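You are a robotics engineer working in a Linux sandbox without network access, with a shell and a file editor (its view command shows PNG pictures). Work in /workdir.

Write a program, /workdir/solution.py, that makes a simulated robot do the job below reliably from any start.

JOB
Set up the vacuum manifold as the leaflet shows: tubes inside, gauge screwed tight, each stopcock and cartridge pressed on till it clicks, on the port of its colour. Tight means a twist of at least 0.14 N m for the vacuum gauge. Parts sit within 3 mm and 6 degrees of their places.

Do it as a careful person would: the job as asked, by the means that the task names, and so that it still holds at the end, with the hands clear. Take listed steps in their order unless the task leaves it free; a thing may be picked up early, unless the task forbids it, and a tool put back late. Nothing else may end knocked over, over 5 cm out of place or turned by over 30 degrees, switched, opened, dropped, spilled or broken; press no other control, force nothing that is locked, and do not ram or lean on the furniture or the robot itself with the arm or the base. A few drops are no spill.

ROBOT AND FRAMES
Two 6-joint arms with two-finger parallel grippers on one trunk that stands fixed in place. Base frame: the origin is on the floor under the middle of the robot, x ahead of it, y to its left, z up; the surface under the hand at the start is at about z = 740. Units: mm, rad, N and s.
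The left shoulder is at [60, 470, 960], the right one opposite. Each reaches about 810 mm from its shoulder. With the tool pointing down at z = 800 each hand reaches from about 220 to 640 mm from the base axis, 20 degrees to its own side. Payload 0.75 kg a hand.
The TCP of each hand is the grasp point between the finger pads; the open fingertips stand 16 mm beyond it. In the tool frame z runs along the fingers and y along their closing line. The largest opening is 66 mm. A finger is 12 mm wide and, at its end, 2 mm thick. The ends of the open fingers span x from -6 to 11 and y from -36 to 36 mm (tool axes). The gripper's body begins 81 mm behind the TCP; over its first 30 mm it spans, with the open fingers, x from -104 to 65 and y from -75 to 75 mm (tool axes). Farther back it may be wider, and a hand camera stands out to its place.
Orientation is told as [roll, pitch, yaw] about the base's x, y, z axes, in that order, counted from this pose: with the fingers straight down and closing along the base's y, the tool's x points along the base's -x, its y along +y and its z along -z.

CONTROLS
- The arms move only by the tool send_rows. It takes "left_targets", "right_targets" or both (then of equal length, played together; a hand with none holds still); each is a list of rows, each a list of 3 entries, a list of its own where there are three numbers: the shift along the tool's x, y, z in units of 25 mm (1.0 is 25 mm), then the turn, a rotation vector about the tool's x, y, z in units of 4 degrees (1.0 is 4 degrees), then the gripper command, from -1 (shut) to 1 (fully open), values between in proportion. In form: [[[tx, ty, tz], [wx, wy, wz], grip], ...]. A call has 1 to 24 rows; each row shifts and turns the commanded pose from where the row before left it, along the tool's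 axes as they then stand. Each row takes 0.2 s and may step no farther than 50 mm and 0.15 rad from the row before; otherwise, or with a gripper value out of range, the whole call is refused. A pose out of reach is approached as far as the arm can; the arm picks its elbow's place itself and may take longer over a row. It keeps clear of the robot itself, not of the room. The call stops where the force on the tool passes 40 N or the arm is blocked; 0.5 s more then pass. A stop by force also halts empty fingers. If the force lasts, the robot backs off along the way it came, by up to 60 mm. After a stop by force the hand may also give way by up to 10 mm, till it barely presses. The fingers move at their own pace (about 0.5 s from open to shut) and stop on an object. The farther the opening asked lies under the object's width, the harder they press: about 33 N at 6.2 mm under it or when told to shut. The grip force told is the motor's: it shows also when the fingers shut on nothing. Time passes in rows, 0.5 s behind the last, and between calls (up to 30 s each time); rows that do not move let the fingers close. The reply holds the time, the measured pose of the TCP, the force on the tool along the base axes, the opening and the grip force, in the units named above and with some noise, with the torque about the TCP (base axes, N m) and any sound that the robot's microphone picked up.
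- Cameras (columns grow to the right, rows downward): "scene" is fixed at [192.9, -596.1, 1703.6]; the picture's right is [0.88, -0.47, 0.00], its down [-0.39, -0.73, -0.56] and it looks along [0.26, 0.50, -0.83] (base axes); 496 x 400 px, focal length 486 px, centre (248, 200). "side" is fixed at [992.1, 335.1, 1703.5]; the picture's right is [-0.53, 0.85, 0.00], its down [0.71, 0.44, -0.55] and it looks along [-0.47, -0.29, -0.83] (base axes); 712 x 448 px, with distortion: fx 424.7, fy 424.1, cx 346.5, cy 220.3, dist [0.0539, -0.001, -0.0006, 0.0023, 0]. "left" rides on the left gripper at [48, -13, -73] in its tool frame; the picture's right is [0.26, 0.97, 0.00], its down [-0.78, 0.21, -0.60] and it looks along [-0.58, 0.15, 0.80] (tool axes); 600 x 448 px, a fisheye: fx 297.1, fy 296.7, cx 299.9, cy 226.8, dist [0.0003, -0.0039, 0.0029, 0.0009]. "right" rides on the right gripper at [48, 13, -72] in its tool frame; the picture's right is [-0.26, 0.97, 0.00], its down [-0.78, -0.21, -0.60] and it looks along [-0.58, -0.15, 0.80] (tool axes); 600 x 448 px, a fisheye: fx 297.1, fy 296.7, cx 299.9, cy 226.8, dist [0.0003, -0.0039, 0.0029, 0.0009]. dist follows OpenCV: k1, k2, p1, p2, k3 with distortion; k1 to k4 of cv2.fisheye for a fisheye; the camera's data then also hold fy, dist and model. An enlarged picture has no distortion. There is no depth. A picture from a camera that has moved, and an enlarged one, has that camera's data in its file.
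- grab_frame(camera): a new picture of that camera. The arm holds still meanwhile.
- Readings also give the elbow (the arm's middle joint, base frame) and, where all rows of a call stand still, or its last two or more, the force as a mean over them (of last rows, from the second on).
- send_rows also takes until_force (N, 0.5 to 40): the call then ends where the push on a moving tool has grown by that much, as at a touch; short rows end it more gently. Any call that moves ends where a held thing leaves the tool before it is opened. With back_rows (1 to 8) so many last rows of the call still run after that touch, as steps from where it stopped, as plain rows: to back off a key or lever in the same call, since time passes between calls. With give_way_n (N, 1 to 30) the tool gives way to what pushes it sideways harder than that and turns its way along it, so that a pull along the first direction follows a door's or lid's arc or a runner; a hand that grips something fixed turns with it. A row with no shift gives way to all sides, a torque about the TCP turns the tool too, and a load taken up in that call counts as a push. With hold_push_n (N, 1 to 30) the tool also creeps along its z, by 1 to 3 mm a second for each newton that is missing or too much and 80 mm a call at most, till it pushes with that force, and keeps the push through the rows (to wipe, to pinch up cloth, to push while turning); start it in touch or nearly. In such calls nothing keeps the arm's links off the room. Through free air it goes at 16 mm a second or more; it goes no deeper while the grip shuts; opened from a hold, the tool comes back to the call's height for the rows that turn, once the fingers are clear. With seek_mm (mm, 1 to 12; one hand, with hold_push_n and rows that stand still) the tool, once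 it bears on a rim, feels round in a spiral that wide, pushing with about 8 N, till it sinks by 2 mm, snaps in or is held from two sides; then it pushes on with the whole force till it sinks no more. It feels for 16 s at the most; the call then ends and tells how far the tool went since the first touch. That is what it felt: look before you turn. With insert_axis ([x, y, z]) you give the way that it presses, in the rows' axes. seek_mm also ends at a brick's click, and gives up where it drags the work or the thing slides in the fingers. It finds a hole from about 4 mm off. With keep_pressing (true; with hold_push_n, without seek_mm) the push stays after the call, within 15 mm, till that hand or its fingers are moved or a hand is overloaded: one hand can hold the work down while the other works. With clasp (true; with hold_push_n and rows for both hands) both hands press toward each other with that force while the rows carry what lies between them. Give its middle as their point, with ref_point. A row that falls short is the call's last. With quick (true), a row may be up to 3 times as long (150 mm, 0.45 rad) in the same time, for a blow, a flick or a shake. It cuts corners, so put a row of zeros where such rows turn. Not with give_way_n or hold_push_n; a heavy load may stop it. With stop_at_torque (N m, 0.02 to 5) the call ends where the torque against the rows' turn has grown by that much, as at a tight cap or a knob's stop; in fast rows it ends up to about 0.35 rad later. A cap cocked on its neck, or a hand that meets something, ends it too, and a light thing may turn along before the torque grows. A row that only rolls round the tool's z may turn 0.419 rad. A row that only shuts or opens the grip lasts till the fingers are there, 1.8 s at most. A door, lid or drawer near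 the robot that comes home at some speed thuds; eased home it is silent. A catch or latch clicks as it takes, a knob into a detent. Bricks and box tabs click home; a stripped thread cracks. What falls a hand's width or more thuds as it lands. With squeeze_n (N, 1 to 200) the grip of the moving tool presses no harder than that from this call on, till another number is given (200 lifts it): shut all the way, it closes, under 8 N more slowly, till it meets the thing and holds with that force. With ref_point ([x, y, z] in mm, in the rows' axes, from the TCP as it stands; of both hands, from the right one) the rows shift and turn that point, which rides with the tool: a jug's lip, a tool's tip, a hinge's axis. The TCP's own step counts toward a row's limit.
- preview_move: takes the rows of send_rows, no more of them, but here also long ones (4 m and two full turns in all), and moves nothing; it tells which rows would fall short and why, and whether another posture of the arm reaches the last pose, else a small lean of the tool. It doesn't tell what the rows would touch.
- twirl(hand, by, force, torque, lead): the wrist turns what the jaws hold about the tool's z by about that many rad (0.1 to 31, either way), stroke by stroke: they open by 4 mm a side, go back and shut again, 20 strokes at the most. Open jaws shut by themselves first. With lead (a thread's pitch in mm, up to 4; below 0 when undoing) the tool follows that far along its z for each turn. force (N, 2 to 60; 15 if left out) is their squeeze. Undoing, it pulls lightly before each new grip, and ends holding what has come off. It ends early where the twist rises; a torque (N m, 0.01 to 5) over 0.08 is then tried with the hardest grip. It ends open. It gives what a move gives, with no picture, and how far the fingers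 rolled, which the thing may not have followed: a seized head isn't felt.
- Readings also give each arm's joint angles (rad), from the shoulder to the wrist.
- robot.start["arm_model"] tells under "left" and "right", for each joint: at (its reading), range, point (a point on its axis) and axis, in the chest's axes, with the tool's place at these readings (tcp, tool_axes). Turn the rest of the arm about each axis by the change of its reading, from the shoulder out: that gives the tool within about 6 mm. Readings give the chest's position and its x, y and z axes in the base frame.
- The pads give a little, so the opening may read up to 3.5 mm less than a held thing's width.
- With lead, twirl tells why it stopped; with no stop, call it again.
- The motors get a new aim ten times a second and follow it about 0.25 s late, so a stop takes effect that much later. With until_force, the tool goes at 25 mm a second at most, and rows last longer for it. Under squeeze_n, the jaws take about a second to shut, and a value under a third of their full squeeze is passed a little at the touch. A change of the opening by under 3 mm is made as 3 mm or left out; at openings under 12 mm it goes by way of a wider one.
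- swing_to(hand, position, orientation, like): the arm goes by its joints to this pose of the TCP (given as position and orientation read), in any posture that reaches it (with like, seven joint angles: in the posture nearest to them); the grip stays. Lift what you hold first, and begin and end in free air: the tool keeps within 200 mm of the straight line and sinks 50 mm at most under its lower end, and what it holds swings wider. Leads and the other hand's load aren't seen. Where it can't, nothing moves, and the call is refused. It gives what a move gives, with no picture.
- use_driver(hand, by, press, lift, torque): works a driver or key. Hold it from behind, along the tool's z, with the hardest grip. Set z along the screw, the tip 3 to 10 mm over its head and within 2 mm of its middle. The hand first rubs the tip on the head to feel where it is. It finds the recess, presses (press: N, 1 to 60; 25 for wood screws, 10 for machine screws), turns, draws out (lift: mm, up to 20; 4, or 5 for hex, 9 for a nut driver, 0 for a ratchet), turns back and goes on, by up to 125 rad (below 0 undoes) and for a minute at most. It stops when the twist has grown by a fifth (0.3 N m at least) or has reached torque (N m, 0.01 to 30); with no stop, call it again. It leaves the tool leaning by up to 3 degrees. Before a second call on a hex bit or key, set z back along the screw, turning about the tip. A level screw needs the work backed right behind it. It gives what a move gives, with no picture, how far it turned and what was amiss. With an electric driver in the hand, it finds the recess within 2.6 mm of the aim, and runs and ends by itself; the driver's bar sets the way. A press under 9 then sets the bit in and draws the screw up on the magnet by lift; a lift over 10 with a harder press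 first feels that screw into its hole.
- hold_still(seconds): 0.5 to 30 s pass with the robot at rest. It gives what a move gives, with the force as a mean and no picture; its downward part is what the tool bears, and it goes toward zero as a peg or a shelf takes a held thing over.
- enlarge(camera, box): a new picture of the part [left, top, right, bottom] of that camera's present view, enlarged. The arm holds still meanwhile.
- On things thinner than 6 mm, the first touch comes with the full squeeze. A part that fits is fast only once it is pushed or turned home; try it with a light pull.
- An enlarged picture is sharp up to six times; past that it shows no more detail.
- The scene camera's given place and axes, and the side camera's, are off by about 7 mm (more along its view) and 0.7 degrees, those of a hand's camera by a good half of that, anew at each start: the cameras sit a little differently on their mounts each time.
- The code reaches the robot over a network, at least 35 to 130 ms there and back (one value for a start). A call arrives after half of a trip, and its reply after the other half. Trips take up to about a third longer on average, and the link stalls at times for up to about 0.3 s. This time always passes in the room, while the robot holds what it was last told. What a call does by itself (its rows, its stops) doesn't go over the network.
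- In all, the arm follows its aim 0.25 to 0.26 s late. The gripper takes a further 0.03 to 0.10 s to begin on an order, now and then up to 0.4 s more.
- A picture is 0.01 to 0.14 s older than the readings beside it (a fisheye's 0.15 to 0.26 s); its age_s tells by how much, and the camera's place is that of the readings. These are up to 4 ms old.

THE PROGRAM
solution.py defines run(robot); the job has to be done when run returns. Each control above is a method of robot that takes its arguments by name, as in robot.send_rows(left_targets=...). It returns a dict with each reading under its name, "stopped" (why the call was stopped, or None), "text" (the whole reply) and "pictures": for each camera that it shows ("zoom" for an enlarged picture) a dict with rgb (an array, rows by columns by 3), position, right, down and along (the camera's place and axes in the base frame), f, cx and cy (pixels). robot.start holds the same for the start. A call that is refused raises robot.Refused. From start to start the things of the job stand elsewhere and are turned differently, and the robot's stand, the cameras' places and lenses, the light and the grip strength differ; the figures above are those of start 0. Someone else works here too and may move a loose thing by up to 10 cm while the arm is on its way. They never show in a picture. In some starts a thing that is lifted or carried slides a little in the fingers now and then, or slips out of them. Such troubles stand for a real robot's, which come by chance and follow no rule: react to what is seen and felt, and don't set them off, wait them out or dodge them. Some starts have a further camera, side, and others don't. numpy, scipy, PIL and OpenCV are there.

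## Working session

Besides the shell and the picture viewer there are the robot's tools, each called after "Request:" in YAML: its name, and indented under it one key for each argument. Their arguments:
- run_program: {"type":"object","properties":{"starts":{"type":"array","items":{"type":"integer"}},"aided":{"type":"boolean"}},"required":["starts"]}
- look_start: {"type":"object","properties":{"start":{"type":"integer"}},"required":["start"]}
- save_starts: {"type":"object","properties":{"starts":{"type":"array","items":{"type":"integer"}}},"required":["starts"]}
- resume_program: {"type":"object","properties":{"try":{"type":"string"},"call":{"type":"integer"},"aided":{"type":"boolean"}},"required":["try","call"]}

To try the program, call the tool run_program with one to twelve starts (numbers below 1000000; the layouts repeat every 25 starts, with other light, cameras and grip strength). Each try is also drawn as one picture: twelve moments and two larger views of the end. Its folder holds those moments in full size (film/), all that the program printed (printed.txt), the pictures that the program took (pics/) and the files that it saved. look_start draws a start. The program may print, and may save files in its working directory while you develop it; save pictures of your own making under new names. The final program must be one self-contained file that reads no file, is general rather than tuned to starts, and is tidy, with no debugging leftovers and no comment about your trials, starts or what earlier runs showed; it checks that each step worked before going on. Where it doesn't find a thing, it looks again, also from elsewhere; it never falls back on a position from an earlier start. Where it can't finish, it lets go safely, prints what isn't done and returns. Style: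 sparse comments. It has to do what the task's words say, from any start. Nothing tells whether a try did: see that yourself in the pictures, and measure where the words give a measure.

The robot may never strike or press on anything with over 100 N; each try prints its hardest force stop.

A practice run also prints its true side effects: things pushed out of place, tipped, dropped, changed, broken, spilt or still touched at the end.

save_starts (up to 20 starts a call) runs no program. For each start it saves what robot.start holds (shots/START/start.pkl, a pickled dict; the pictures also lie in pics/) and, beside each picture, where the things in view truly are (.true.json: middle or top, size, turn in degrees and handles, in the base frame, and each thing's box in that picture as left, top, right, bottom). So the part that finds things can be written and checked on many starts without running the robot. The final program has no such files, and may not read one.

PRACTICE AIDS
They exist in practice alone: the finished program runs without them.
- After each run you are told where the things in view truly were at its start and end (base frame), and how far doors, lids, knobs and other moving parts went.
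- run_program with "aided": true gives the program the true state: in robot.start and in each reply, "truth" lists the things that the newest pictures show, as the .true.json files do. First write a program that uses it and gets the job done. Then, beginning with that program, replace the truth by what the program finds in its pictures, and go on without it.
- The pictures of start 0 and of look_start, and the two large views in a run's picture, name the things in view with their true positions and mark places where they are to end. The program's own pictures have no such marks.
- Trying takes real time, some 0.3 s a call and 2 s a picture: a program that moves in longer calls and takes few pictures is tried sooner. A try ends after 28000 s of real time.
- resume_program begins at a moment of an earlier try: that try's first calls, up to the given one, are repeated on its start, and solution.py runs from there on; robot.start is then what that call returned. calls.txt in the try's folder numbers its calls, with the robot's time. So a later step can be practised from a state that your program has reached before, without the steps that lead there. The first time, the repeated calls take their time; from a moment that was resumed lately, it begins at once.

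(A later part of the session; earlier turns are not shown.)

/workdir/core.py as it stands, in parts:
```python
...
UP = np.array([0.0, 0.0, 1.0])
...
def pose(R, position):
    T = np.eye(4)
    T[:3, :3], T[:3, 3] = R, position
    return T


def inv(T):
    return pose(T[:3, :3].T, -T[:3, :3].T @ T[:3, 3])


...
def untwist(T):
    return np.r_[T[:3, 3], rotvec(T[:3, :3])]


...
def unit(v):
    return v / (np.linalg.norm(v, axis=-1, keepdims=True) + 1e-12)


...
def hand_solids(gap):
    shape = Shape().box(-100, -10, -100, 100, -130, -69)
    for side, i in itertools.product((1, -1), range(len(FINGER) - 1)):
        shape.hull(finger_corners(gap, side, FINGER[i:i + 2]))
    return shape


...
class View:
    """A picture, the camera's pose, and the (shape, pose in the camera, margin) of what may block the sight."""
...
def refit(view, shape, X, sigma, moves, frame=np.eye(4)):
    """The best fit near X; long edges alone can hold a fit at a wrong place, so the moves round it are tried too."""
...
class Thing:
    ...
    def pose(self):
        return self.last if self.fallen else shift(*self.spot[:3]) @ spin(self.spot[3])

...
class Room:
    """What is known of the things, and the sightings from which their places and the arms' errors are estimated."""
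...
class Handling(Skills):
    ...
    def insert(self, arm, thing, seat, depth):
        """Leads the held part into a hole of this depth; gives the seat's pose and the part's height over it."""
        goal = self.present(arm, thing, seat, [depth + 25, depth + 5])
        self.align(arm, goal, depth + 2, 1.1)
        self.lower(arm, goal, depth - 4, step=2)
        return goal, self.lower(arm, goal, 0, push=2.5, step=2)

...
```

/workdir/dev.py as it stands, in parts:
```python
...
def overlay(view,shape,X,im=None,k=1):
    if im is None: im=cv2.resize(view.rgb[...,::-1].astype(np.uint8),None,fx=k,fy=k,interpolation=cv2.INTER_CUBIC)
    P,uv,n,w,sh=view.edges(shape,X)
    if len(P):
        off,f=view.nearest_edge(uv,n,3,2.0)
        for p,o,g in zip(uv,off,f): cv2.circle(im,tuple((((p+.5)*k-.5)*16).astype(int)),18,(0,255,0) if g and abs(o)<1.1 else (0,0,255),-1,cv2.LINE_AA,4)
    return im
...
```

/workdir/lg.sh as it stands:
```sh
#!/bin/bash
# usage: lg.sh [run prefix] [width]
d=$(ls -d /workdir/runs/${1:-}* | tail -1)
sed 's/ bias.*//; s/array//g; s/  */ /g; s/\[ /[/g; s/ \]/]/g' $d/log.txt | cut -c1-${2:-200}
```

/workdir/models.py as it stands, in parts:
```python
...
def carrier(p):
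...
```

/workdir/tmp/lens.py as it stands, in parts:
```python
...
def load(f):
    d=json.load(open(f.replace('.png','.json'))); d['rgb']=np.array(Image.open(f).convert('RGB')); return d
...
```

```bash
cd /workdir && ./lg.sh 065_start127 230 | sed -n '695,722p;780,787p'; ls runs/065_start127/ runs/065_start127/film
```

```text
[634] lower to 0 push 2.5 got [0.2 -0.9 0.9] [-0.1 0.3 -0.1] F [-0.2 0.2 2.5] gap 12.6
[635] lever -0.5
[635] inspect stopcock True sc 0.98 sh 0.62 n 49 pinch [0.7 -0.1 11.4] tip d [0.1 -0. -0.2] rot [0.3 0.1 0.4] lean 0.3 gap 12.6 0.2s
[636] >> send_rows None | heard: snap
[636] press True h -0.2 [0.3 -1.2 -3.1]
[637] jaws [('right', 0.0, 12.6, 32.6, ([294.1, 68. , 905.5]))]
[638] jaws [('right', 34, 33.7, 0.0, ([294. , 67.8, 905.3]))]
[639] checkpoint put_cock1
[639] ===== put_cock:2
[639] SHIFT stopcock rack -84
[641] >> send_rows stopped in row 23 (right hand): the force on the tool passed its limit at 56 N (the readings are from after the stop); the commanded pose is now the measured one | stopped in row 23 (right hand): the force on th
[641] RETRY Stopped('stopped in row 23 (right hand): the force on the tool passed its limit at 56 N (the readings are from after the stop); the commanded pose is now the measured one')
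[641] checkpoint retry641
[642] slide left [328.4 423.2 991.1] miss [-0. -0.1 -0.1] 0.0 deg gap 65.5 str 355 q5 1.30
[643] slide right [372.4 -94.7 951.8] miss [0.8 -0.3 1.3] 0.5 deg gap 65.5 str 469 q5 1.05
[647] TRUTH [('manifold tank', [316.0, 13.0, 793.0], 0, -84.0)]
[648] >> send_rows stopped in row 9 (right hand): the force on the tool passed its limit at 46 N (the readings are from after the stop); the commanded pose is now the measured one | stopped in row 9 (right hand): the force on the 
[648] RETRY Stopped('stopped in row 9 (right hand): the force on the tool passed its limit at 46 N (the readings are from after the stop); the commanded pose is now the measured one')
[648] checkpoint retry648
[649] slide left [328.1 423.1 990.8] miss [-0. -0.1 0.] 0.0 deg gap 65.5 str 355 q5 1.30
[650] slide right [379.4 -89. 958.5] miss [1.9 -1.8 5.8] 0.8 deg gap 65.5 str 476 q5 1.07
[654] TRUTH [('manifold tank', [316.0, 13.0, 793.0], 0, -84.0)]
[655] >> send_rows stopped in row 8 (right hand): the force on the tool passed its limit at 40 N (the readings are from after the stop); the commanded pose is now the measured one | stopped in row 8 (right hand): the force on the 
[655] RETRY Stopped('stopped in row 8 (right hand): the force on the tool passed its limit at 40 N (the readings are from after the stop); the commanded pose is now the measured one')
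[655] checkpoint retry655
[656] slide left [328.1 423. 990.8] miss [0. 0. 0.] 0.0 deg gap 65.5 str 355 q5 1.30
[657] slide right [379.6 -89. 958.5] miss [-0.3 -0.2 0.4] 0.3 deg gap 65.5 str 478 q5 1.07
[661] TRUTH [('manifold tank', [316.0, 13.0, 793.0], 0, -84.0)]
[678] thing tank [323.1 -62.9 740. -84.7 740.]
[678] thing tube carrier [323.1 -62.9 748. -84.7 748.]
[678] thing lid [316.9 9.5 832. -85. 832.]
[678] thing stopcock rack [377.6 -162.9 740. -79.6 740.]
[678] thing cartridge rack [568.7 -340.2 739.5 -86.1 740.]
[678] thing tube rack [669. -313.7 740.2 -101.5 740.]
[682] judge tube carrier [-1.9 1.2 0.] 0
[682] judge manifold lid [-1.1 -0.9 -0.5] 0
runs/065_start127/:
calls.txt
ck_centre_carrier.pkl
ck_draw_tank.pkl
ck_prepare.pkl
ck_put_carrier.pkl
ck_put_cock0.pkl
ck_put_cock1.pkl
ck_put_gauge.pkl
ck_put_lid.pkl
ck_put_tube0.pkl
ck_put_tube1.pkl
ck_put_tube2.pkl
ck_put_tube3.pkl
ck_put_tube4.pkl
ck_retry197.pkl
ck_retry641.pkl
ck_retry648.pkl
ck_retry655.pkl
ck_retry662.pkl
ck_retry669.pkl
drift.txt
film
film.png
learn.txt
log.txt
ov
pics
printed.txt
solution.py
truth.txt

runs/065_start127/film:
00_0s.png
01_66s.png
02_108s.png
03_193s.png
04_305s.png
05_463s.png
06_640s.png
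07_882s.png
08_1092s.png
09_1348s.png
10_1378s.png
11_1401s.png
```

```bash
cd /workdir && ./lg.sh 065_start127 200 | sed -n '102,215p'
```

```text
[79] SHIFT tube carrier -36
[81] travel left [396.6 390.3 869.] miss [1.9 -0.5 0.9] 0.4 deg gap 65.9 str 360 q5 0.93
[82] SLOT switch 0.78 -> 0.85
[82] measure left tube carrier (([393.3, 349.8, 740.9]), -67.9, 'lean 0.3') sc 0.85 sh 0.88 n 447 d [36.2 0.9 0.8] [0.1 0.7 -0.1] 2.0s
[83] travel left [354.3 345. 968.2] miss [-1. 0.4 -1.] 0.3 deg gap 65.9 str 381 q5 1.24
[84] measure left tube carrier (([392. , 349.1, 740.6]), -67.9, 'lean 0.3') sc 0.83 sh 0.99 n 491 d [-0.8 -1.6 0.] [-0.3 0. 0.] 2.4s
[85] travel left [408.6 356.9 869.6] miss [0.8 1.8 0.4] 0.2 deg gap 65.9 str 371 q5 0.89
[86] measure left tube carrier (([392.6, 349.2, 741.4]), -67.8, 'lean 0.1') sc 0.87 sh 0.70 n 366 d [-0.3 0.6 0.9] [0.1 0.2 0.] 2.0s
[87] slide left [408.9 356.8 866.4] miss [-0.3 -0.8 1.] 0.4 deg gap 31.8 str 371 q5 0.89
[88] slide left [408.9 356.8 830.4] miss [1.2 1.2 -1.6] 0.1 deg gap 31.8 str 363 q5 0.77
[89] measure left tube carrier (([392.7, 349. , 740.9]), -67.8, 'lean 0.1') sc 0.73 sh 0.60 n 220 d [-0. 0.5 0.1] [0.1 0.2 -0.] 0.7s
[90] slide left [409. 356.6 829.9] miss [-0.7 0.3 -0.2] 0.3 deg gap 31.8 str 363 q5 0.78
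[91] jaws [('left', 0.0, 17.0, 33.2, ([408.1, 357. , 829.7]))]
[92] slide left [408.1 357. 869.7] miss [-1.1 -0.6 1.4] 0.5 deg gap 17.0 str 372 q5 0.90
[93] inspect tube carrier True sc 0.83 sh 0.47 n 201 pinch [-0.8 0.4 11.8] tip d [-0.1 0.3 -0.1] rot [0.1 -0.1 0.] lean 0.1 gap 17.0 0.4s
[94] travel right [189.1 -131.4 1040.3] miss [1.3 -0.5 2.3] 0.4 deg gap 65.9 str 356 q5 0.86
[96] travel left [335.1 15.1 950.8] miss [-1.7 -0.3 1.7] 0.5 deg gap 17.0 str 550 q5 1.42
[97] inspect tube carrier False sc 0.41 sh 0.49 n 99 pinch [-4.7 0.2 14.2] tip d [17.7 -0.5 -2.7] rot [0.3 16.5 0.5] lean 16.2 gap 17.0 0.4s
[98] measure right tank (([316.6, 10.5, 739.8]), -84.5, 'lean 0.3') sc 0.98 sh 0.58 n 350 d [-0.1 -0.4 1.5] [0.3 0.1 -0.3] 0.1s
[98] watch held sc 0.54 n 284 (([0.3, -2.2, 124.7, -0.4, -0.3, 0.]), 'vs tank', ([0., 0., 0., 0., 0., 0.]))
[98] raw [-3.9 -2.1 117.7]
[99] slide left [334. 14.2 945.] miss [-2. -1.5 2.] 0.6 deg gap 17.0 str 548 q5 1.39
[100] slide left [334. 14.2 945.] miss [-0.9 -0.4 1.4] 0.1 deg gap 17.0 str 548 q5 1.40
[101] measure right tank (([316.1, 9.9, 740.3]), -84.6, 'lean 0.3') sc 0.97 sh 0.40 n 242 d [0.3 -0.1 1.5] [0.3 0. -0.1] 0.1s
[101] watch held sc 0.44 n 220 (([0.2, -0.9, 118.2, 0. , -0.1, 0.]), 'vs tank', ([0., 0., 0., 0., 0., 0.]))
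[101] raw [6.6 -14.3 117.4]
[102] slide left [333.9 9.6 947.1] miss [-1.3 0.9 0.9] 0.2 deg gap 17.0 str 566 q5 1.53
[103] slide left [333.9 9.6 947.1] miss [-1.4 1. 1.5] 0.3 deg gap 17.0 str 566 q5 1.54
[104] slide left [333.9 9.6 947.1] miss [0.2 -1.2 1.8] 0.6 deg gap 17.0 str 566 q5 1.53
[105] slide left [333.9 9.6 947.1] miss [-1.1 0.1 1.8] 0.2 deg gap 17.0 str 566 q5 1.54
[106] slide left [333.9 9.6 947.1] miss [-0.9 -0.1 1.8] 0.3 deg gap 17.0 str 566 q5 1.54
[108] inspect tube carrier False sc 0.45 sh 0.48 n 113 pinch [1.2 -0.1 15.4] tip d [5.2 -0.9 3.2] rot [0.4 2.3 0.3] lean 0.7 gap 17.0 0.4s
[108] dip_in False [6.6 1.5 6.9 1. -2.5 0.1]
[109] lower to 117.0 push 0 got [1.6 -1.8 121.7] [-0.1 -0.7 -0.1] F [1.4 -1.1 -0.2] gap 16.6
[110] travel right [187.5 -133.1 1040.6] miss [-0.5 -0.1 0.4] 0.3 deg gap 65.9 str 356 q5 0.86
[111] travel left [333.5 13.5 951.2] miss [-1.5 -1. 0.7] 0.4 deg gap 16.6 str 551 q5 1.42
[112] inspect tube carrier False sc 0.42 sh 0.48 n 99 pinch [7.2 0.2 13.9] tip d [9.6 -0. 2.] rot [-0.1 1.2 0.] lean 0.9 gap 16.6 0.4s
[113] measure right tank (([315.8, 9.4, 740.1]), -84.6, 'lean 0.1') sc 0.99 sh 0.39 n 245 d [0.5 -0.2 0.8] [0.2 0.1 -0.1] 0.1s
[113] watch held sc 0.44 n 228 (([1.1, -2. , 123.7, -0.3, -0.3, -0.1]), 'vs tank', ([0., 0., 0., 0., 0., 0.]))
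[113] raw [6. -18.1 119.7]
[114] slide left [333.3 13.2 945.3] miss [-0.4 -2.1 2.3] 0.6 deg gap 16.6 str 549 q5 1.40
[115] slide left [333.3 13.2 945.3] miss [-0.9 -1.2 1.6] 0.4 deg gap 16.6 str 549 q5 1.40
[116] slide left [333.3 13.2 945.3] miss [-1.4 -0.7 -1.2] 0.3 deg gap 16.6 str 549 q5 1.40
[117] slide left [333.3 13.2 945.3] miss [-1.6 0.3 -0.] 0.4 deg gap 16.6 str 549 q5 1.40
[118] slide left [333.3 13.2 945.3] miss [-1.2 -0.6 0.3] 0.3 deg gap 16.6 str 549 q5 1.40
[119] slide left [333.3 13.2 945.3] miss [-1.4 -0.6 -0.9] 0.4 deg gap 16.6 str 549 q5 1.39
[120] measure right tank (([315.2, 9.7, 740.]), -84.6, 'lean 0.1') sc 0.97 sh 0.48 n 283 d [-0.1 -0.7 0.4] [0. 0.1 -0.] 0.1s
[120] watch held sc 0.44 n 216 (([0.8, -1.8, 116.2, -0.3, -0.3, -0.]), 'vs tank', ([0., 0., 0., 0., 0., 0.]))
[120] raw [-5.2 -11.4 112.1]
[121] slide left [333.5 9.1 947.2] miss [-1.8 1.3 2.1] 0.4 deg gap 16.6 str 566 q5 1.54
[122] slide left [333.5 9.1 947.2] miss [-1.9 1.3 1.9] 0.4 deg gap 16.6 str 566 q5 1.54
[123] slide left [333.5 9.1 947.2] miss [-2. 0.9 0.4] 0.3 deg gap 16.6 str 566 q5 1.54
[124] slide left [333.5 9.1 947.2] miss [-0.8 -0.7 -0.3] 0.3 deg gap 16.6 str 566 q5 1.54
[125] slide left [333.5 9.1 947.2] miss [-0.7 -0.7 -0.1] 0.3 deg gap 16.6 str 566 q5 1.54
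[127] inspect tube carrier False sc 0.32 sh 0.47 n 89 pinch [-1.1 0.3 13.4] tip d [0.2 -0.9 1.4] rot [0.7 0.2 0.6] lean 2.2 gap 16.6 0.5s
[127] dip_in False [6.6 1.2 6.7 1. -2.4 -0.]
[128] lower to 117.0 push 0 got [0.9 -0.8 118.6] [-0. -0.4 -0.1] F [0.5 0. -0.8] gap 16.6
[129] travel right [187.2 -133.6 1040.7] miss [0.3 0.1 0.9] 0.2 deg gap 65.9 str 356 q5 0.87
[130] travel left [333.1 13. 951.3] miss [-0. -1.2 -0.5] 0.4 deg gap 16.6 str 551 q5 1.41
[131] inspect tube carrier False sc 0.43 sh 0.48 n 109 pinch [6.8 0. 13.1] tip d [9.5 -1.5 0.9] rot [0.9 1.5 -0.1] lean 1.5 gap 16.6 0.5s
[132] measure right tank (([315.8, 9.5, 739.7]), -84.6, 'lean 0.5') sc 0.81 sh 0.32 n 156 d [0.2 -0.1 0.] [-0.5 -0. -0.] 0.7s
[132] watch held sc 0.45 n 221 (([1.7, -0.2, 122.5, -0. , -0.4, -0.1]), 'vs tank', ([0., 0., 0., 0., 0., 0.]))
[132] raw [9.5 -19. 120.3]
[133] slide left [333.2 13.1 945.3] miss [-0. -0.8 -1.2] 0.4 deg gap 16.6 str 549 q5 1.39
[134] slide left [333.2 13.1 945.3] miss [0.1 -1.5 1.5] 0.4 deg gap 16.6 str 549 q5 1.40
[135] slide left [333.2 13.1 945.3] miss [-0.4 -1. 0.6] 0.2 deg gap 16.6 str 549 q5 1.40
[136] slide left [333.2 13.1 945.3] miss [-0.1 -0.8 1.8] 0.2 deg gap 16.6 str 549 q5 1.41
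[137] slide left [333.2 13.1 945.3] miss [0.1 -1. 2.] 0.3 deg gap 16.6 str 549 q5 1.40
[138] slide left [333.2 13.1 945.3] miss [0.2 -1.8 2.2] 0.4 deg gap 16.6 str 549 q5 1.40
[139] measure right tank (([315.7, 9.6, 740.3]), -84.6, 'lean 0.2') sc 0.92 sh 0.40 n 232 d [-0.1 -0.1 0.8] [0.2 0.1 -0.] 0.1s
[139] watch held sc 0.45 n 228 (([2.4, 0.1, 119.1, 0. , -0.4, -0.]), 'vs tank', ([0., 0., 0., 0., 0., 0.]))
[139] raw [4.5 -11.9 112.1]
[140] slide left [335. 9.1 947.2] miss [-0.5 -0.9 0.3] 0.3 deg gap 16.6 str 567 q5 1.54
[141] slide left [335. 9.1 947.2] miss [-0.9 -0.4 0.6] 0.3 deg gap 16.6 str 567 q5 1.55
[142] slide left [335. 9.1 947.2] miss [-0.4 -0.4 2.1] 0.2 deg gap 16.6 str 567 q5 1.54
[144] inspect tube carrier False sc 0.37 sh 0.44 n 84 pinch [-6.5 0.3 -0.2] tip d [-1.4 -0.4 -12.6] rot [0.2 3.4 -0.2] lean 1.4 gap 16.6 0.4s
[144] dip_in False [6.9 3. 6.4 1.1 -2.2 -0.1]
[145] lower to 117.0 push 0 got [1. -0.9 118.8] [-0.1 -0.2 -0.1] F [-2.8 5.2 -3.] gap 16.6
[146] travel right [187.1 -133.7 1040.8] miss [1.1 -0.4 0.2] 0.2 deg gap 65.9 str 356 q5 0.86
[147] travel left [333.1 12.9 951.3] miss [-0.5 -1.7 2.] 0.3 deg gap 16.6 str 551 q5 1.42
[148] inspect tube carrier False sc 0.41 sh 0.47 n 109 pinch [2.9 0. 16.1] tip d [7.3 -1.4 3.6] rot [0.8 2.8 -0.1] lean 2.6 gap 16.6 0.4s
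[149] measure right tank (([315.9, 9.4, 739.9]), -84.6, 'lean 0.1') sc 0.92 sh 0.39 n 227 d [0.1 0.3 0.3] [0.2 0. -0.] 0.1s
[149] watch held sc 0.42 n 218 (([2.1, -0.6, 125. , 0. , -0.3, -0.]), 'vs tank', ([0., 0., 0., 0., 0., 0.]))
[149] raw [5.9 -12. 115.2]
[150] slide left [333.1 12.9 945.3] miss [-0.1 -1.3 0.8] 0.2 deg gap 16.6 str 549 q5 1.40
[151] slide left [333.1 12.9 945.3] miss [-0.3 -1. 0.6] 0.2 deg gap 16.6 str 549 q5 1.40
[152] slide left [333.1 12.9 945.3] miss [-1. -0.8 -0.4] 0.0 deg gap 16.6 str 549 q5 1.40
[153] slide left [333.1 12.9 945.3] miss [-1.8 0.1 -0.5] 0.3 deg gap 16.6 str 549 q5 1.40
[154] slide left [333.1 12.9 945.3] miss [-0.4 -1.8 0.4] 0.3 deg gap 16.6 str 549 q5 1.40
[155] slide left [333.1 12.9 945.3] miss [-1.2 -0.6 -0.7] 0.0 deg gap 16.6 str 549 q5 1.40
[156] measure right tank (([315.4, 9.7, 740.2]), -84.6, 'lean 0.1') sc 0.87 sh 0.39 n 214 d [-0.3 -0.2 0.6] [0.1 0.1 -0.1] 0.7s
[156] watch held sc 0.40 n 200 (([0.4, -1.3, 116.3, 0. , 0. , -0.]), 'vs tank', ([0., 0., 0., 0., 0., 0.]))
[156] raw [4.7 -13.1 113.]
[157] slide left [331.9 8.7 947.2] miss [-1. -0.3 0.8] 0.4 deg gap 16.6 str 566 q5 1.53
[158] slide left [331.9 8.7 947.2] miss [-1.3 -0.2 0.9] 0.4 deg gap 16.6 str 566 q5 1.54
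[159] slide left [331.9 8.7 947.2] miss [-0.8 -0.7 0.6] 0.4 deg gap 16.6 str 566 q5 1.54
[160] slide left [331.9 8.7 947.2] miss [0. -0.3 -2.5] 0.2 deg gap 16.6 str 566 q5 1.53
[161] slide left [331.9 8.7 947.2] miss [-0.6 0.5 -2.1] 0.3 deg gap 16.6 str 566 q5 1.54
[163] inspect tube carrier False sc 0.38 sh 0.45 n 93 pinch [-1.8 0.2 6.5] tip d [6.4 -1. -6.5] rot [0.7 5.5 0.5] lean 3.4 gap 16.6 0.4s
[163] dip_in False [6.7 1.5 6.3 1. -2.1 -0.3]
[164] lower to 117.0 push 0 got [-0.4 -2.5 115.3] [-0.2 0.2 -0.1] F [-0.3 1.1 -3.4] gap 16.6
[165] travel right [187. -133.9 1040.8] miss [-0.8 0.4 0.6] 0.3 deg gap 65.9 str 356 q5 0.87
[166] travel left [333. 12.8 951.4] miss [-2.1 -0.6 -0.7] 0.2 deg gap 16.6 str 551 q5 1.42
[167] inspect tube carrier False sc 0.37 sh 0.47 n 89 pinch [3.5 0.2 14.1] tip d [6.4 0.4 2.2] rot [-0.5 1.6 -0.2] lean 1.7 gap 16.6 0.4s
[168] measure right tank (([315.5, 9.5, 739.9]), -84.6, 'lean 0.1') sc 0.88 sh 0.39 n 215 d [-0.1 -0.1 0.2] [0.1 0. -0.1] 0.7s
[168] watch held sc 0.43 n 213 (([0.2, -2.3, 122.3, -0.2, 0.1, -0.1]), 'vs tank', ([0., 0., 0., 0., 0., 0.]))
[168] raw [5.8 -12.4 112.4]
[169] slide left [332.9 12.8 945.4] miss [-0.8 -1.7 0.5] 0.3 deg gap 16.6 str 549 q5 1.40
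[170] slide left [332.9 12.8 945.4] miss [-1.9 -0.2 -0.2] 0.3 deg gap 16.6 str 549 q5 1.41
[171] slide left [332.9 12.8 945.4] miss [-1.4 -0.7 -0.] 0.1 deg gap 16.6 str 549 q5 1.40
[172] slide left [332.9 12.8 945.4] miss [-1. -1. 0.2] 0.2 deg gap 16.6 str 549 q5 1.40
[173] slide left [332.9 12.8 945.4] miss [-0.4 0.1 -0.7] 0.2 deg gap 16.6 str 549 q5 1.40
[174] measure right tank (([315.1, 9.2, 739.7]), -84.6, 'lean 0.0') sc 0.87 sh 0.40 n 220 d [0.1 -0.5 -0.] [0. -0. -0.] 0.8s
[174] watch held sc 0.43 n 214 (([-0.2, -0.5, 116.3, -0.1, 0. , -0.1]), 'vs tank', ([0., 0., 0., 0., 0., 0.]))
```

```bash
cd /workdir && sed -n 1,119p src/c_vision.py && ls runs/065_start127/pics | sed -n 60,100p | tr '\n' ' ' && grep -n "inspect tube carrier" runs/065_start127/log.txt | cut -c1-60 | tr '\n' ';' && sed -n 90,100p runs/065_start127/calls.txt | cut -c1-150
```

```text
# ---------------------------------------------------------------- vision

class View:
    """A picture, the camera's pose, and the (shape, pose in the camera, margin) of what may block the sight."""

    def __init__(self, picture, camera=np.eye(4)):
        self.camera, self.blockers = camera, []
        self.rgb = picture['rgb'].astype(np.float32)
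        self.image = cv2.GaussianBlur(np.sqrt(self.rgb * 255), (0, 0), 0.7)
        self.size = np.array(self.rgb.shape[1::-1])
        self.focal = np.array([picture['f'], picture.get('fy', picture['f'])])
        self.centre = np.array([picture['cx'], picture['cy']]) - 0.5
        self.dist = picture['dist'] if picture.get('model') == 'fisheye' else None

    def project(self, points):
        if self.dist is None:
            return points[..., :2] / np.maximum(points[..., 2:], 1e-3) * self.focal + self.centre
        r = np.hypot(points[..., 0], points[..., 1]) + 1e-9
        angle = np.arctan2(r, points[..., 2])
        bent = angle * np.polyval([*self.dist[::-1], 1], np.minimum(angle, 1.3) ** 2)
        return points[..., :2] * (bent / r)[..., None] * self.focal + self.centre

    def sample(self, pixels, image=None):
        pixels = pixels.astype(np.float32)
        return cv2.remap(self.image if image is None else image, pixels[..., 0], pixels[..., 1],
                         cv2.INTER_LINEAR, borderMode=cv2.BORDER_REPLICATE)

    def sees(self, points):
        pixels = self.project(points)
        seen = (points[:, 2] > 5) & (pixels > 4).all(1) & (pixels < self.size - 5).all(1)
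        for shape, X, margin in self.blockers:
            seen[seen] = ~shape.hides(apply(inv(X), points[seen]), inv(X)[:3, 3], margin)
        return seen

    def edges(self, shape, X):
        """The shape's edges in sight: points, pixels, normals, weights, and their share of all that face the camera."""
        eye = inv(X)[:3, 3]
        points, dirs, weights = shape.outline(eye)
        facing = ~shape.hides(points, eye, -0.3)
        seen = facing & self.sees(apply(X, points))
        points, dirs, weights = points[seen], dirs[seen], weights[seen]
        pixels = self.project(apply(X, points))
        normals = unit(self.project(apply(X, points + 0.05 * dirs)) - pixels)[:, ::-1] * [1, -1]
        keep = np.unique((pixels // 4) @ [1, 1000] * 4 + direction_bins(normals) // 2, return_index=True)[1]
        return points[keep], pixels[keep], normals[keep], weights[keep], seen.sum() / max(facing.sum(), 1)

    def nearest_edge(self, pixels, normals, span, floor):
        """How far along each normal the likeliest edge lies, and whether there is one."""
        steps = np.arange(-span - 2, span + 3.0)
        across = pixels[:, None] + steps[None, :, None] * normals[:, None]
        along = (normals[:, ::-1] * [1, -1])[:, None]
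        profile = sum(self.sample(across + k * along) for k in (-1.5, 0, 1.5)) / 3
        slope = np.linalg.norm(profile[:, 2:] - profile[:, :-2], axis=-1) / 2
        before, here, after = slope[:, :-2], slope[:, 1:-1], slope[:, 2:]
        peaks = (here >= before) & (here > after) & (here > floor)
        merit = peaks * np.sqrt(here) * np.exp(-(steps[2:-2] / span) ** 2)
        best = np.arange(len(pixels)), merit.argmax(1)
        bend = np.minimum(before[best] - 2 * here[best] + after[best], -1e-6)
        found = peaks[best]
        return found * (steps[2:-2][best[1]] + (before[best] - after[best]) / (2 * bend)), found

    def colour(self, points):
        """Median colour at the points in sight, with the cast of the light taken out; None if they are hidden."""
        seen = self.sees(points)
        if not seen.any():
            return None
        return np.median(self.sample(self.project(points[seen])[None], self.rgb)[0], axis=0) / self.white()

    def white(self):
        pixels = self.rgb[::6, ::6].reshape(-1, 3) + 1
        grey = pixels[(pixels.min(1) > 0.6 * pixels.max(1)) & (pixels.max(1) > 50) & (pixels.max(1) < 245)]
        return np.median(grey / grey.mean(1, keepdims=True), axis=0) if len(grey) > 50 else np.ones(3)


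class Fit:
    """The pose X of a shape in the camera; score is the share of its edge points in sight that lie on an edge."""

    def __init__(self, view, shape, X, sigma, spans=(14, 10, 7, 5, 4, 3, 3), frame=np.eye(4), floor=2.0):
        self.X, self.score, self.share, self.count, self.total, self.info = X, 0.0, 0.0, 0, 1.0, np.zeros((6, 6))
        prior, back = inv(X @ frame), inv(frame)
        stiffness = np.diag(1 / np.square(sigma if len(sigma) == 6 else np.repeat(sigma, 3)))
        for span in spans:
            points, pixels, normals, weights, self.share = view.edges(shape, self.X)
            if len(points) < 8:
                self.score = 0.0
                return
            offset, found = view.nearest_edge(pixels, normals, span, floor)
            goal, scale = pixels + offset[:, None] * normals, max(span / 4, 0.7)
            nudged = [view.project(apply(self.X @ frame @ twist(step) @ back, points)) for step in 1e-4 * np.eye(6)]
            slopes = ((np.array(nudged) - pixels) * normals).sum(2).T / 1e-4
            for _ in range(3):
                error = ((goal - view.project(apply(self.X, points))) * normals).sum(1)
                weight = found * weights / (1 + (error / scale) ** 2) ** 2 / (2 * scale) ** 2
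                self.info = slopes.T @ (weight[:, None] * slopes)
                pull = slopes.T @ (weight * error) - stiffness @ untwist(prior @ self.X @ frame)
                self.X = self.X @ frame @ twist(np.linalg.solve(self.info + stiffness, pull)) @ back
            hits = found & (np.abs(error) < 1.1)
            self.score, self.count, self.total = hits @ weights / weights.sum(), hits.sum(), weights.sum()


def edge_maps(image, full=6.0):
    """Eight blurred maps of how clear an edge is, one for each direction of its normal."""
    gx, gy = cv2.Sobel(image, -1, 1, 0) / 8, cv2.Sobel(image, -1, 0, 1) / 8
    slopes = [np.linalg.norm(gx * np.cos(a) + gy * np.sin(a), axis=-1) for a in np.arange(8) * np.pi / 8]
    maps = []
    for k in range(8):
        clear = cv2.dilate(np.clip((slopes[k] - slopes[(k + 4) % 8]) / full, 0, 1), np.ones((3, 3)))
        clear = cv2.GaussianBlur(clear, (0, 0), 1.5)
        maps.append(clear - cv2.blur(clear, (25, 25)))
    return np.array(maps)


def direction_bins(normals):
    return np.round(np.arctan2(normals[:, 1], normals[:, 0]) * 8 / np.pi).astype(int) % 8


def search(view, shape, height, centre, radius, yaws, count=8):
    """The likeliest poses in the room of a shape that stands level at this height."""
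    cell, pad = 2.0, 90
082_zoom.png 085_zoom.json 085_zoom.png 099_zoom.json 099_zoom.png 103_zoom.json 103_zoom.png 105_zoom.json 105_zoom.png 108_zoom.json 108_zoom.png 111_zoom.json 111_zoom.png 116_zoom.json 116_zoom.png 121_zoom.json 121_zoom.png 122_zoom.json 122_zoom.png 125_zoom.json 125_zoom.png 133_zoom.json 133_zoom.png 137_zoom.json 137_zoom.png 138_zoom.json 138_zoom.png 146_zoom.json 146_zoom.png 154_zoom.json 154_zoom.png 158_zoom.json 158_zoom.png 159_zoom.json 159_zoom.png 167_zoom.json 167_zoom.png 173_zoom.json 173_zoom.png 177_zoom.json 177_zoom.png 116:[93] inspect tube carrier True sc 0.83 sh 0.47 n 201 pin;119:[97] inspect tube carrier False sc 0.41 sh 0.49 n 99 pin;133:[108] inspect tube carrier False sc 0.45 sh 0.48 n 113 p;138:[112] inspect tube carrier False sc 0.42 sh 0.48 n 99 pi;156:[127] inspect tube carrier False sc 0.32 sh 0.47 n 89 pi;161:[131] inspect tube carrier False sc 0.43 sh 0.48 n 109 p;177:[144] inspect tube carrier False sc 0.37 sh 0.44 n 84 pi;182:[148] inspect tube carrier False sc 0.41 sh 0.47 n 109 p;200:[163] inspect tube carrier False sc 0.38 sh 0.45 n 93 pi;205:[167] inspect tube carrier False sc 0.37 sh 0.47 n 89 pi;222:[181] inspect tube carrier False sc 0.33 sh 0.43 n 71 pi;227:[185] inspect tube carrier False sc 0.38 sh 0.47 n 97 pi;241:[196] inspect tube carrier False sc 0.36 sh 0.46 n 84 pi;249:[202] inspect tube carrier False sc 0.20 sh 0.49 n 53 pi;271:[227] inspect tube carrier True sc 0.84 sh 0.46 n 196 pi;274:[231] inspect tube carrier True sc 0.83 sh 0.47 n 197 pi;284:[238] inspect tube carrier True sc 0.79 sh 0.47 n 181 pi;90 200.8 s send_rows
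91 202.8 s send_rows
92 205.1 s send_rows
93 205.2 s enlarge
94 210.1 s send_rows
95 215.8 s send_rows
96 217.2 s send_rows
97 217.3 s enlarge
98 217.8 s enlarge
99 219.7 s send_rows
100 220.9 s send_rows
```

```bash
cd /workdir && cat > tmp/yawtest.py <<'EOF'
import sys,pickle,json,glob,time
sys.path.insert(0,'/workdir')
import numpy as np, cv2
from PIL import Image
import core
from core import *
import dev
d='/workdir/runs/065_start127/'
_,job=pickle.load(open(d+'ck_retry197.pkl','rb'))
arm=job.left
print(arm.held.pose.round(2), arm.gap)
fs=sorted(glob.glob(d+'pics/*zoom.json'))
for f in fs:
    n=int(f.split('/')[-1][:3])
    if 95<n<225:
        j=json.load(open(f)); 
        if j['position'][1]>-20: print(n,np.round(j['position']),j.get('camera'),round(j['f']))
EOF
python3 tmp/yawtest.py; cat runs/065_start127/pics/099_zoom.json
```

```text
[[ -1.   -0.   -0.1   5.8]
 [ -0.    1.   -0.  -17.5]
 [  0.1  -0.   -1.   88.5]
 [  0.    0.    0.    1. ]] 16.6
99 [ 232.   -7. 1041.] None 310
103 [366. 429. 939.] None 469
105 [ 306.  332. 1035.] None 463
108 [377. 403. 934.] None 497
111 [377. 402. 894.] None 425
116 [375. 401. 936.] None 432
121 [ 315.   66. 1016.] None 430
133 [ 315.   66. 1001.] None 430
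137 [ 315.   65. 1015.] None 430
154 [ 315.   65. 1001.] None 430
158 [ 317.   65. 1014.] None 430
173 [ 318.   65. 1001.] None 430
177 [ 316.   64. 1017.] None 430
193 [ 314.   64. 1001.] None 430
197 [ 315.   65. 1015.] None 430
213 [ 318.   64. 1001.] None 430
217 [ 315.   65. 1016.] None 430
{"position": [231.5, -7.0, 1040.9], "right": [-0.271, 0.9622, 0.0264], "down": [0.7501, 0.1939, 0.6323], "along": [0.6032, 0.1912, -0.7743], "f": 310.4, "cx": 319.4, "cy": 386.8, "age_s": 0.225}
```

```bash
cd /workdir && cat > tmp/yawtest.py <<'EOF'
import sys,pickle,json,glob,time
sys.path.insert(0,'/workdir')
import numpy as np, cv2
from PIL import Image
import core
from core import *
import dev
d='/workdir/runs/065_start127/'
_,job=pickle.load(open(d+'ck_retry197.pkl','rb'))
arm=job.left; held=arm.held
held.shape=Room(job.arms).carrier.body
ims=[]
for n in (116,121,133,137,154,158,173,177,193,197,213,217):
    j=json.load(open(d+'pics/%03d_zoom.json'%n)); j['rgb']=np.array(Image.open(d+'pics/%03d_zoom.png'%n).convert('RGB'))
    view=View(j); view.blockers.append((hand_solids(arm.gap), inv(arm.lens), 0.8))
    across = unit(held.pose[1, :3] * [1, 1, 0])
    frame = pose(np.c_[np.cross(across, UP), across, UP], held.point)
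    t=time.process_time()
    moves = [(-4,0,4), [0], (-8,-4,0,4), [0], np.arange(-0.3, 0.31, 0.05), np.arange(-0.35,0.36,0.035)]
    fit = refit(view, held.shape, inv(arm.lens) @ held.pose, (3, 0.6, 3, 0.03, 0.06, 0.06), moves, frame)
    e=untwist(inv(held.pose@frame)@arm.lens@fit.X@frame)
    print(n,'%.2f %d'%(fit.score,fit.count),e[:3].round(1),np.degrees(e[3:]).round(1),'%.1fs'%(time.process_time()-t))
    ims.append(cv2.resize(dev.overlay(view,held.shape,fit.X),(420,420)))
cv2.imwrite('tmp/a.png',np.vstack([np.hstack(ims[:3]),np.hstack(ims[3:6])]))
EOF
python3 tmp/yawtest.py
```

```text
116 0.82 196 [-0.   0.1  0.1] [-0.1  0.   0. ] 0.4s
121 0.82 254 [-0.1  0.  -8.2] [-0.  -3.2 -6.1] 0.5s
133 0.85 247 [-1.2 -0.3 -7.7] [-1.1  2.7 -7.2] 0.5s
137 0.81 236 [-1.2 -0.3 -7.8] [-1.   2.8 -7.4] 0.5s
154 0.87 231 [-1.3 -0.4 -7.5] [ -1.1   2.9 -11.2] 0.4s
158 0.88 233 [-1.4 -0.3 -7.4] [ -1.1   3.1 -11.2] 0.4s
173 0.87 227 [-1.6 -0.3 -7.2] [ -1.3   2.8 -14.5] 0.5s
177 0.88 234 [-1.7 -0.3 -7.1] [ -1.2   2.8 -14.5] 0.4s
193 0.86 225 [-1.8 -0.3 -6.9] [ -1.2   2.6 -15.4] 0.4s
197 0.85 223 [-1.8 -0.3 -6.9] [ -1.1   2.6 -15.4] 0.5s
213 0.89 236 [-1.9 -0.3 -6.7] [ -1.    2.6 -16.1] 0.4s
217 0.89 240 [-2.  -0.3 -6.7] [ -1.1   2.7 -16. ] 0.4s
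```

```bash
cd /workdir && ./lg.sh 065_start127 200 | sed -n '618,660p' | grep -v "slide\|lever"; grep -n "def put" -A6 src/e_room.py | head -30
```

```text
[570] checkpoint put_gauge
[570] ===== put_cock:0
[570] SHIFT tank 73
[571] travel right [349.6 -240.8 929.1] miss [-0.2 1.3 2.5] 0.4 deg gap 65.9 str 407 q5 1.15
[572] measure right stopcock rack (([392.8, -245.3, 740.]), -79.6, 'lean 0.3') sc 0.91 sh 0.79 n 389 d [-0.4 -0.4 0.1] [0.3 0.2 -0.] 0.9s
[573] travel right [283. -236.6 1004.5] miss [-0.5 1.6 2.3] 0.3 deg gap 65.9 str 405 q5 1.35
[574] measure right stopcock rack (([392.8, -245.2, 739.5]), -79.7, 'lean 0.5') sc 0.91 sh 0.75 n 384 d [-0.4 -0.3 -0.5] [0.5 -0.1 -0.2] 0.9s
[575] travel right [382.9 -236.6 1004.5] miss [1.2 -2.1 0.1] 0.1 deg gap 65.9 str 468 q5 1.40
[576] measure right stopcock rack (([392.7, -245.1, 739.9]), -79.5, 'lean 0.1') sc 0.87 sh 0.81 n 348 d [-0.3 -0.1 0.] [0. 0.1 0.] 2.4s
[577] travel right [329.2 -147.4 985.7] miss [0.1 0.4 -0.9] 0.2 deg gap 65.9 str 478 q5 1.37
[578] measure right stopcock rack (([392.7, -244.5, 740.7]), -79.5, 'lean 0.3') sc 0.91 sh 0.59 n 320 d [-0.8 0.2 0.8] [0.3 0.2 0.] 0.8s
[579] travel right [329.1 -327.4 985.7] miss [0.5 0.1 2.5] 0.4 deg gap 65.9 str 380 q5 1.29
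[580] measure right stopcock rack (([392.2, -245.1, 739.4]), -79.6, 'lean 0.4') sc 0.93 sh 0.98 n 496 d [-0.3 -0.6 -0.4] [0.4 0.1 -0.] 0.2s
[580] colours [125.5 -133.4 1.6 -87.4 51.7] [24.1 129.9 203.6 137.8 198.4]
[580] match [('stopcock', 2), ('stopcock', 4), ('stopcock', 0), ('stopcock', 1), ('stopcock', 3)] [2.1 55.5 124.3 -132.1 -85.9] [1.6 51.7 125.5 -133.4 -87.4]
[582] travel right [392.8 -250.3 812.6] miss [-1.5 -3.4 -3.] 0.3 deg gap 65.9 str 361 q5 0.64
[583] measure right stopcock rack (([392.5, -244.9, 740.]), -79.5, 'lean 0.3') sc 0.92 sh 0.82 n 313 d [-0.3 -0. 0.2] [0.2 -0.2 0.] 0.2s
[586] measure right stopcock rack (([392.7, -244.8, 740.]), -79.7, 'lean 0.3') sc 0.86 sh 0.67 n 251 d [-0.4 0.2 0.2] [-0.1 -0.3 -0.2] 0.8s
[591] jaws [('right', 0.0, 12.9, 33.4, ([392.8, -249.1, 783.1]))]
[593] inspect stopcock True sc 0.87 sh 0.66 n 55 pinch [0.3 -0.1 11.7] tip d [-0.2 -0.2 -0.3] rot [-0.1 0.2 -0.5] lean 0.5 gap 12.9 0.4s
[593] took ('stopcock', 2) 1.7s
[595] travel right [298.4 30.6 939.7] miss [-1.1 -0.3 -0.8] 0.3 deg gap 12.9 str 503 q5 0.86
[596] inspect stopcock True sc 0.89 sh 0.66 n 56 pinch [0.3 -0.1 11.7] tip d [0. 0. -0.] rot [-0.3 -0.1 -0.4] lean 0.3 gap 12.9 0.3s
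[597] SLOT switch 0.81 -> 0.87
[597] measure right lid (([316.8, 9.6, 831.8]), -85.2, 'lean 0.3') sc 0.87 sh 0.46 n 280 d [-72.9 0.3 -0.2] [-0.1 -0.3 -0.5] 1.6s
[598] travel right [282.5 -17.8 1039.7] miss [-0.1 0.8 0.7] 0.3 deg gap 12.9 str 577 q5 1.75
[599] measure right lid (([316.6, 9.6, 831.1]), -85.1, 'lean 0.3') sc 0.94 sh 0.68 n 508 d [-0. -0.3 -0.8] [-0.3 0.1 0.1] 0.2s
[600] travel right [292.7 103.3 939.2] miss [-1.2 -0.4 0.1] 0.1 deg gap 12.9 str 562 q5 1.03
[601] inspect stopcock True sc 0.89 sh 0.67 n 57 pinch [0.3 -0.1 11.7] tip d [0. -0. 0.] rot [-0.2 0. -0.5] lean 0.1 gap 12.9 0.3s
[602] measure right lid (([317.3, 9.9, 832.7]), -85.2, 'lean 0.0') sc 0.81 sh 0.36 n 236 d [-0.3 0.4 1.2] [0. 0. -0.1] 0.7s
[604] inspect stopcock True sc 0.81 sh 0.67 n 51 pinch [0.4 -0.1 11.7] tip d [0. -0. -0.] rot [0. -0. -0.] lean 0.3 gap 12.9 0.3s
17:    def put(self, T):
18-        self.spot, self.last = np.array([T[0, 3], T[1, 3], self.height, yaw_of(T), self.height]), T
19-
20-    def stand(self, T, height):
21-        self.height, self.carried, self.fallen = height, False, False
22-        self.put(T)
23-
--
108:    def put(self, thing, T):
109-        """Notes the new place of a thing, and of those that go with it."""
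110-        for other in self.stack() if thing in self.stack() else [thing]:
111-            other.put(T)
112-
113-    def forget(self, thing):
114-        self.sightings = [sighting for sighting in self.sightings if sighting[2] is not thing.spot]
```

```bash
cd /workdir && grep -c "inspect \(tube carrier\|lid\) True" runs/*/log.txt | awk -F: '{s+=$2} END {print "true",s}'; grep -c "inspect \(tube carrier\|lid\) False" runs/*/log.txt | grep -v ":0"; grep -h "inspect \(tube carrier\|lid\) True" runs/0[56]*/log.txt | sed 's/.*inspect \(.*\) True sc \([0-9.]*\).*/\1 \2/' | awk '{k=$1; v=$NF; b=int(v*20)/20; c[k" "b]++} END {for (i in c) print i, c[i]}' | sort; grep -n "class Stopped" -B6 -A8 src/*.py | cut -c1-150
```

```text
true 1050
runs/023_start3/log.txt:3
runs/053_start71/log.txt:1
runs/057_start125/log.txt:1
runs/057_start129/log.txt:1
runs/057_start136/log.txt:3
runs/059_start137/log.txt:1
runs/065_start127/log.txt:13
lid 0.75 2
lid 0.8 75
lid 0.85 169
lid 0.9 52
tube 0.55 2
tube 0.6 4
tube 0.65 2
tube 0.7 3
tube 0.75 20
tube 0.8 82
tube 0.85 113
tube 0.9 41
src/d_arm.py-7-SHOULDER_FRICTION = 39.5e-6  # rad more for each mm of reach
src/d_arm.py-8-SAG = 6.0  # N at the wrist that the motors leave to the joints' springs
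src/d_arm.py-9-OPEN = 66.0
src/d_arm.py-10-PINCH = 12.0  # the fingers bear on a thing this far beyond the TCP
src/d_arm.py-11-
src/d_arm.py-12-
src/d_arm.py:13:class Stopped(Failed):
src/d_arm.py-14-    """The robot cut a move short."""
src/d_arm.py-15-
src/d_arm.py-16-
src/d_arm.py-17-class Lost(Failed):
src/d_arm.py-18-    """A thing has left the fingers."""
src/d_arm.py-19-
src/d_arm.py-20-
src/d_arm.py-21-class Arm:
```

```bash
cd /workdir && for r in 053_start71 057_start125 057_start129 057_start136 059_start137; do echo == $r; ./lg.sh $r 190 | grep -A3 "inspect \(tube carrier\|lid\) False" | grep -v "^--" | cut -c1-170| head -12; done; grep -h "inspect tube carrier True sc 0.[56]" runs/0[56]*/log.txt | cut -c1-170
```

```text
== 053_start71
[81] inspect tube carrier False sc 0.51 sh 0.46 n 130 pinch [0.7 -0.6 10.2] tip d [0.7 -0.4 -2.4] rot [-0.3 -0.4 0.3] lean 1.6 gap 17.3 0.4s
[81] dip_in False [2.3 1.1 -1.9 0.1 -1.1 -0.1]
[82] lower to 117.0 push 0 got [0. -1.4 116.6] [-0.2 -0.1 -0.2] F [-5.6 7.9 -6.6] gap 17.1
[83] travel right [203.1 -109.2 1034.7] miss [-0.2 0.9 1.8] 0.4 deg gap 65.9 str 373 q5 0.86
== 057_start125
[84] inspect tube carrier False sc 0.53 sh 0.46 n 132 pinch [0.8 -0.5 8.6] tip d [0.5 0. -3.7] rot [-0.6 -0.4 -0.2] lean 1.5 gap 17.4 0.4s
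[84] dip_in False [3.5 0.7 -4. -0. -1. -0.4]
[85] lower to 117.0 push 0 got [-1.7 0.4 115.8] [0. 0.1 -0.4] F [0.3 0.8 -3.1] gap 17.4
[86] travel right [230.5 -63.7 1035.4] miss [0.8 0.7 -1.1] 0.3 deg gap 65.8 str 415 q5 0.86
== 057_start129
[84] inspect tube carrier False sc 0.67 sh 0.49 n 180 pinch [2. 0.3 2.1] tip d [4.4 0.1 -10.9] rot [-0.2 2. -0.1] lean 0.9 gap 17.1 0.5s
[84] dip_in False [2.7 1.2 -2.4 0.1 -1.2 0.]
[85] lower to 117.0 push 0 got [1.1 -1. 116.9] [-0.2 -0.2 -0.1] F [-5.3 9.4 -7.2] gap 17.1
[86] travel right [213.3 -110.9 1040.] miss [-0.4 0.8 1.5] 0.3 deg gap 65.8 str 379 q5 0.87
== 057_start136
[82] inspect tube carrier False sc 0.62 sh 0.39 n 120 pinch [-1.3 0.7 1.6] tip d [3. 0.1 -10.5] rot [-0.1 3.6 -0.6] lean 2.1 gap 17.1 0.4s
[82] dip_in False [4.2 2. -1.7 0.5 -1.5 -0.3]
[83] lower to 117.0 push 0 got [-0.1 -1. 119.7] [-0.1 -0.3 -0.2] F [-8.5 14.5 -9.6] gap 17.1
[84] travel right [179.3 -128.4 1040.2] miss [0. -1.7 1.9] 0.3 deg gap 65.8 str 358 q5 0.89
[94] inspect tube carrier False sc 0.60 sh 0.38 n 129 pinch [-0.4 1.5 3.3] tip d [-4.5 -0.6 -8.4] rot [1. -3. 1.2] lean 3.5 gap 17.1 0.4s
[94] dip_in True [0.7 1.8 -11.2 -0.1 -0.3 0.6]
[95] lower to 10 push 0 got [6.2 9.7 41.9] [1.6 -2.4 -0.1] F [1.9 1.2 22.9] gap 17.3
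[96] lower to -3 push 1.5 got [9.2 10.8 39.2] [2.1 -3.2 -0.2] F [-2.3 8.9 31.7] gap 17.1
[100] inspect tube carrier False sc 0.49 sh 0.39 n 109 pinch [0.2 0.2 11.8] tip d [-0.3 -1.8 0.1] rot [0.9 0. 0.] lean 0.8 gap 17.1 0.4s
[101] measure right tank (([307.4, 8.7, 739.9]), -89.9, 'lean 0.3') sc 0.80 sh 0.41 n 204 d [-0.4 -0.7 -0.5] [-0.4 -0. 0.3] 0.7s
[101] watch held sc 0.41 n 209 (([-0.8, -0.4, 123. , 0.2, 0.2, -0.1]), 'vs tank', ([0., 0., 0., 0., 0., 0.]))
[102] slide left [324.8 8.1 945.7] miss [-0.2 0.4 -2.1] 0.3 deg gap 17.1 str 556 q5 1.46
== 059_start137
[105] inspect tube carrier False sc 0.63 sh 0.47 n 171 pinch [-0.7 -0.9 18.6] tip d [0.7 -1. 6.3] rot [-0. 1.2 0.5] lean 0.7 gap 17.2 0.4s
[105] dip_in False [5.4 1.7 -2.8 0.4 -1.6 0.1]
[105] RETRY Failed('forced: tube carrier')
[105] checkpoint retry105
[89] inspect tube carrier True sc 0.61 sh 0.38 n 112 pinch [-0.5  0.4  2.8] tip d [  2.5   0.4 -10. ] rot [-0.6  2.6 -0.3] lean 1.5 gap 17.3 0.4s
[95] inspect tube carrier True sc 0.56 sh 0.48 n 165 pinch [ 0.   0.1 13.2] tip d [-9.8  1.3  1.3] rot [-1.  -7.6  1.3] lean 8.1 gap 16.9 0.3s
[82] inspect tube carrier True sc 0.65 sh 0.31 n 112 pinch [-7.6  0.1  1.5] tip d [-6.9 -0.1 -9.3] rot [ 0.   0.8 -0. ] lean 0.5 gap 17.2 0.4s
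[86] inspect tube carrier True sc 0.61 sh 0.31 n 92 pinch [-10.3  -0.4  -4.2] tip d [-2.5 -0.2 -5.6] rot [-0.2  0.2 -0.2] lean 0.1 gap 17.2 0.3s
[88] inspect tube carrier True sc 0.64 sh 0.51 n 196 pinch [ 0.4 -0.5 11.9] tip d [ 1.  -1.8 -1.1] rot [ 0.7  0.6 -0. ] lean 0.8 gap 17.1 0.5s
[82] inspect tube carrier True sc 0.69 sh 0.46 n 202 pinch [ 1.9 -0.4 14.7] tip d [ 0.7 -2.5 -1.4] rot [ 1.5 -0.3  0. ] lean 2.0 gap 17.3 0.3s
[97] inspect tube carrier True sc 0.60 sh 0.44 n 147 pinch [0.5 0.3 8. ] tip d [ 0.2  0.7 -3.6] rot [-0.6 -0.1  0. ] lean 1.7 gap 17.3 0.4s
[101] inspect tube carrier True sc 0.59 sh 0.44 n 147 pinch [ 0.6  0.3 10.2] tip d [ 1.5 -0.1  2.1] rot [ 0.1  1.1 -0.2] lean 1.2 gap 17.3 0.4s
```

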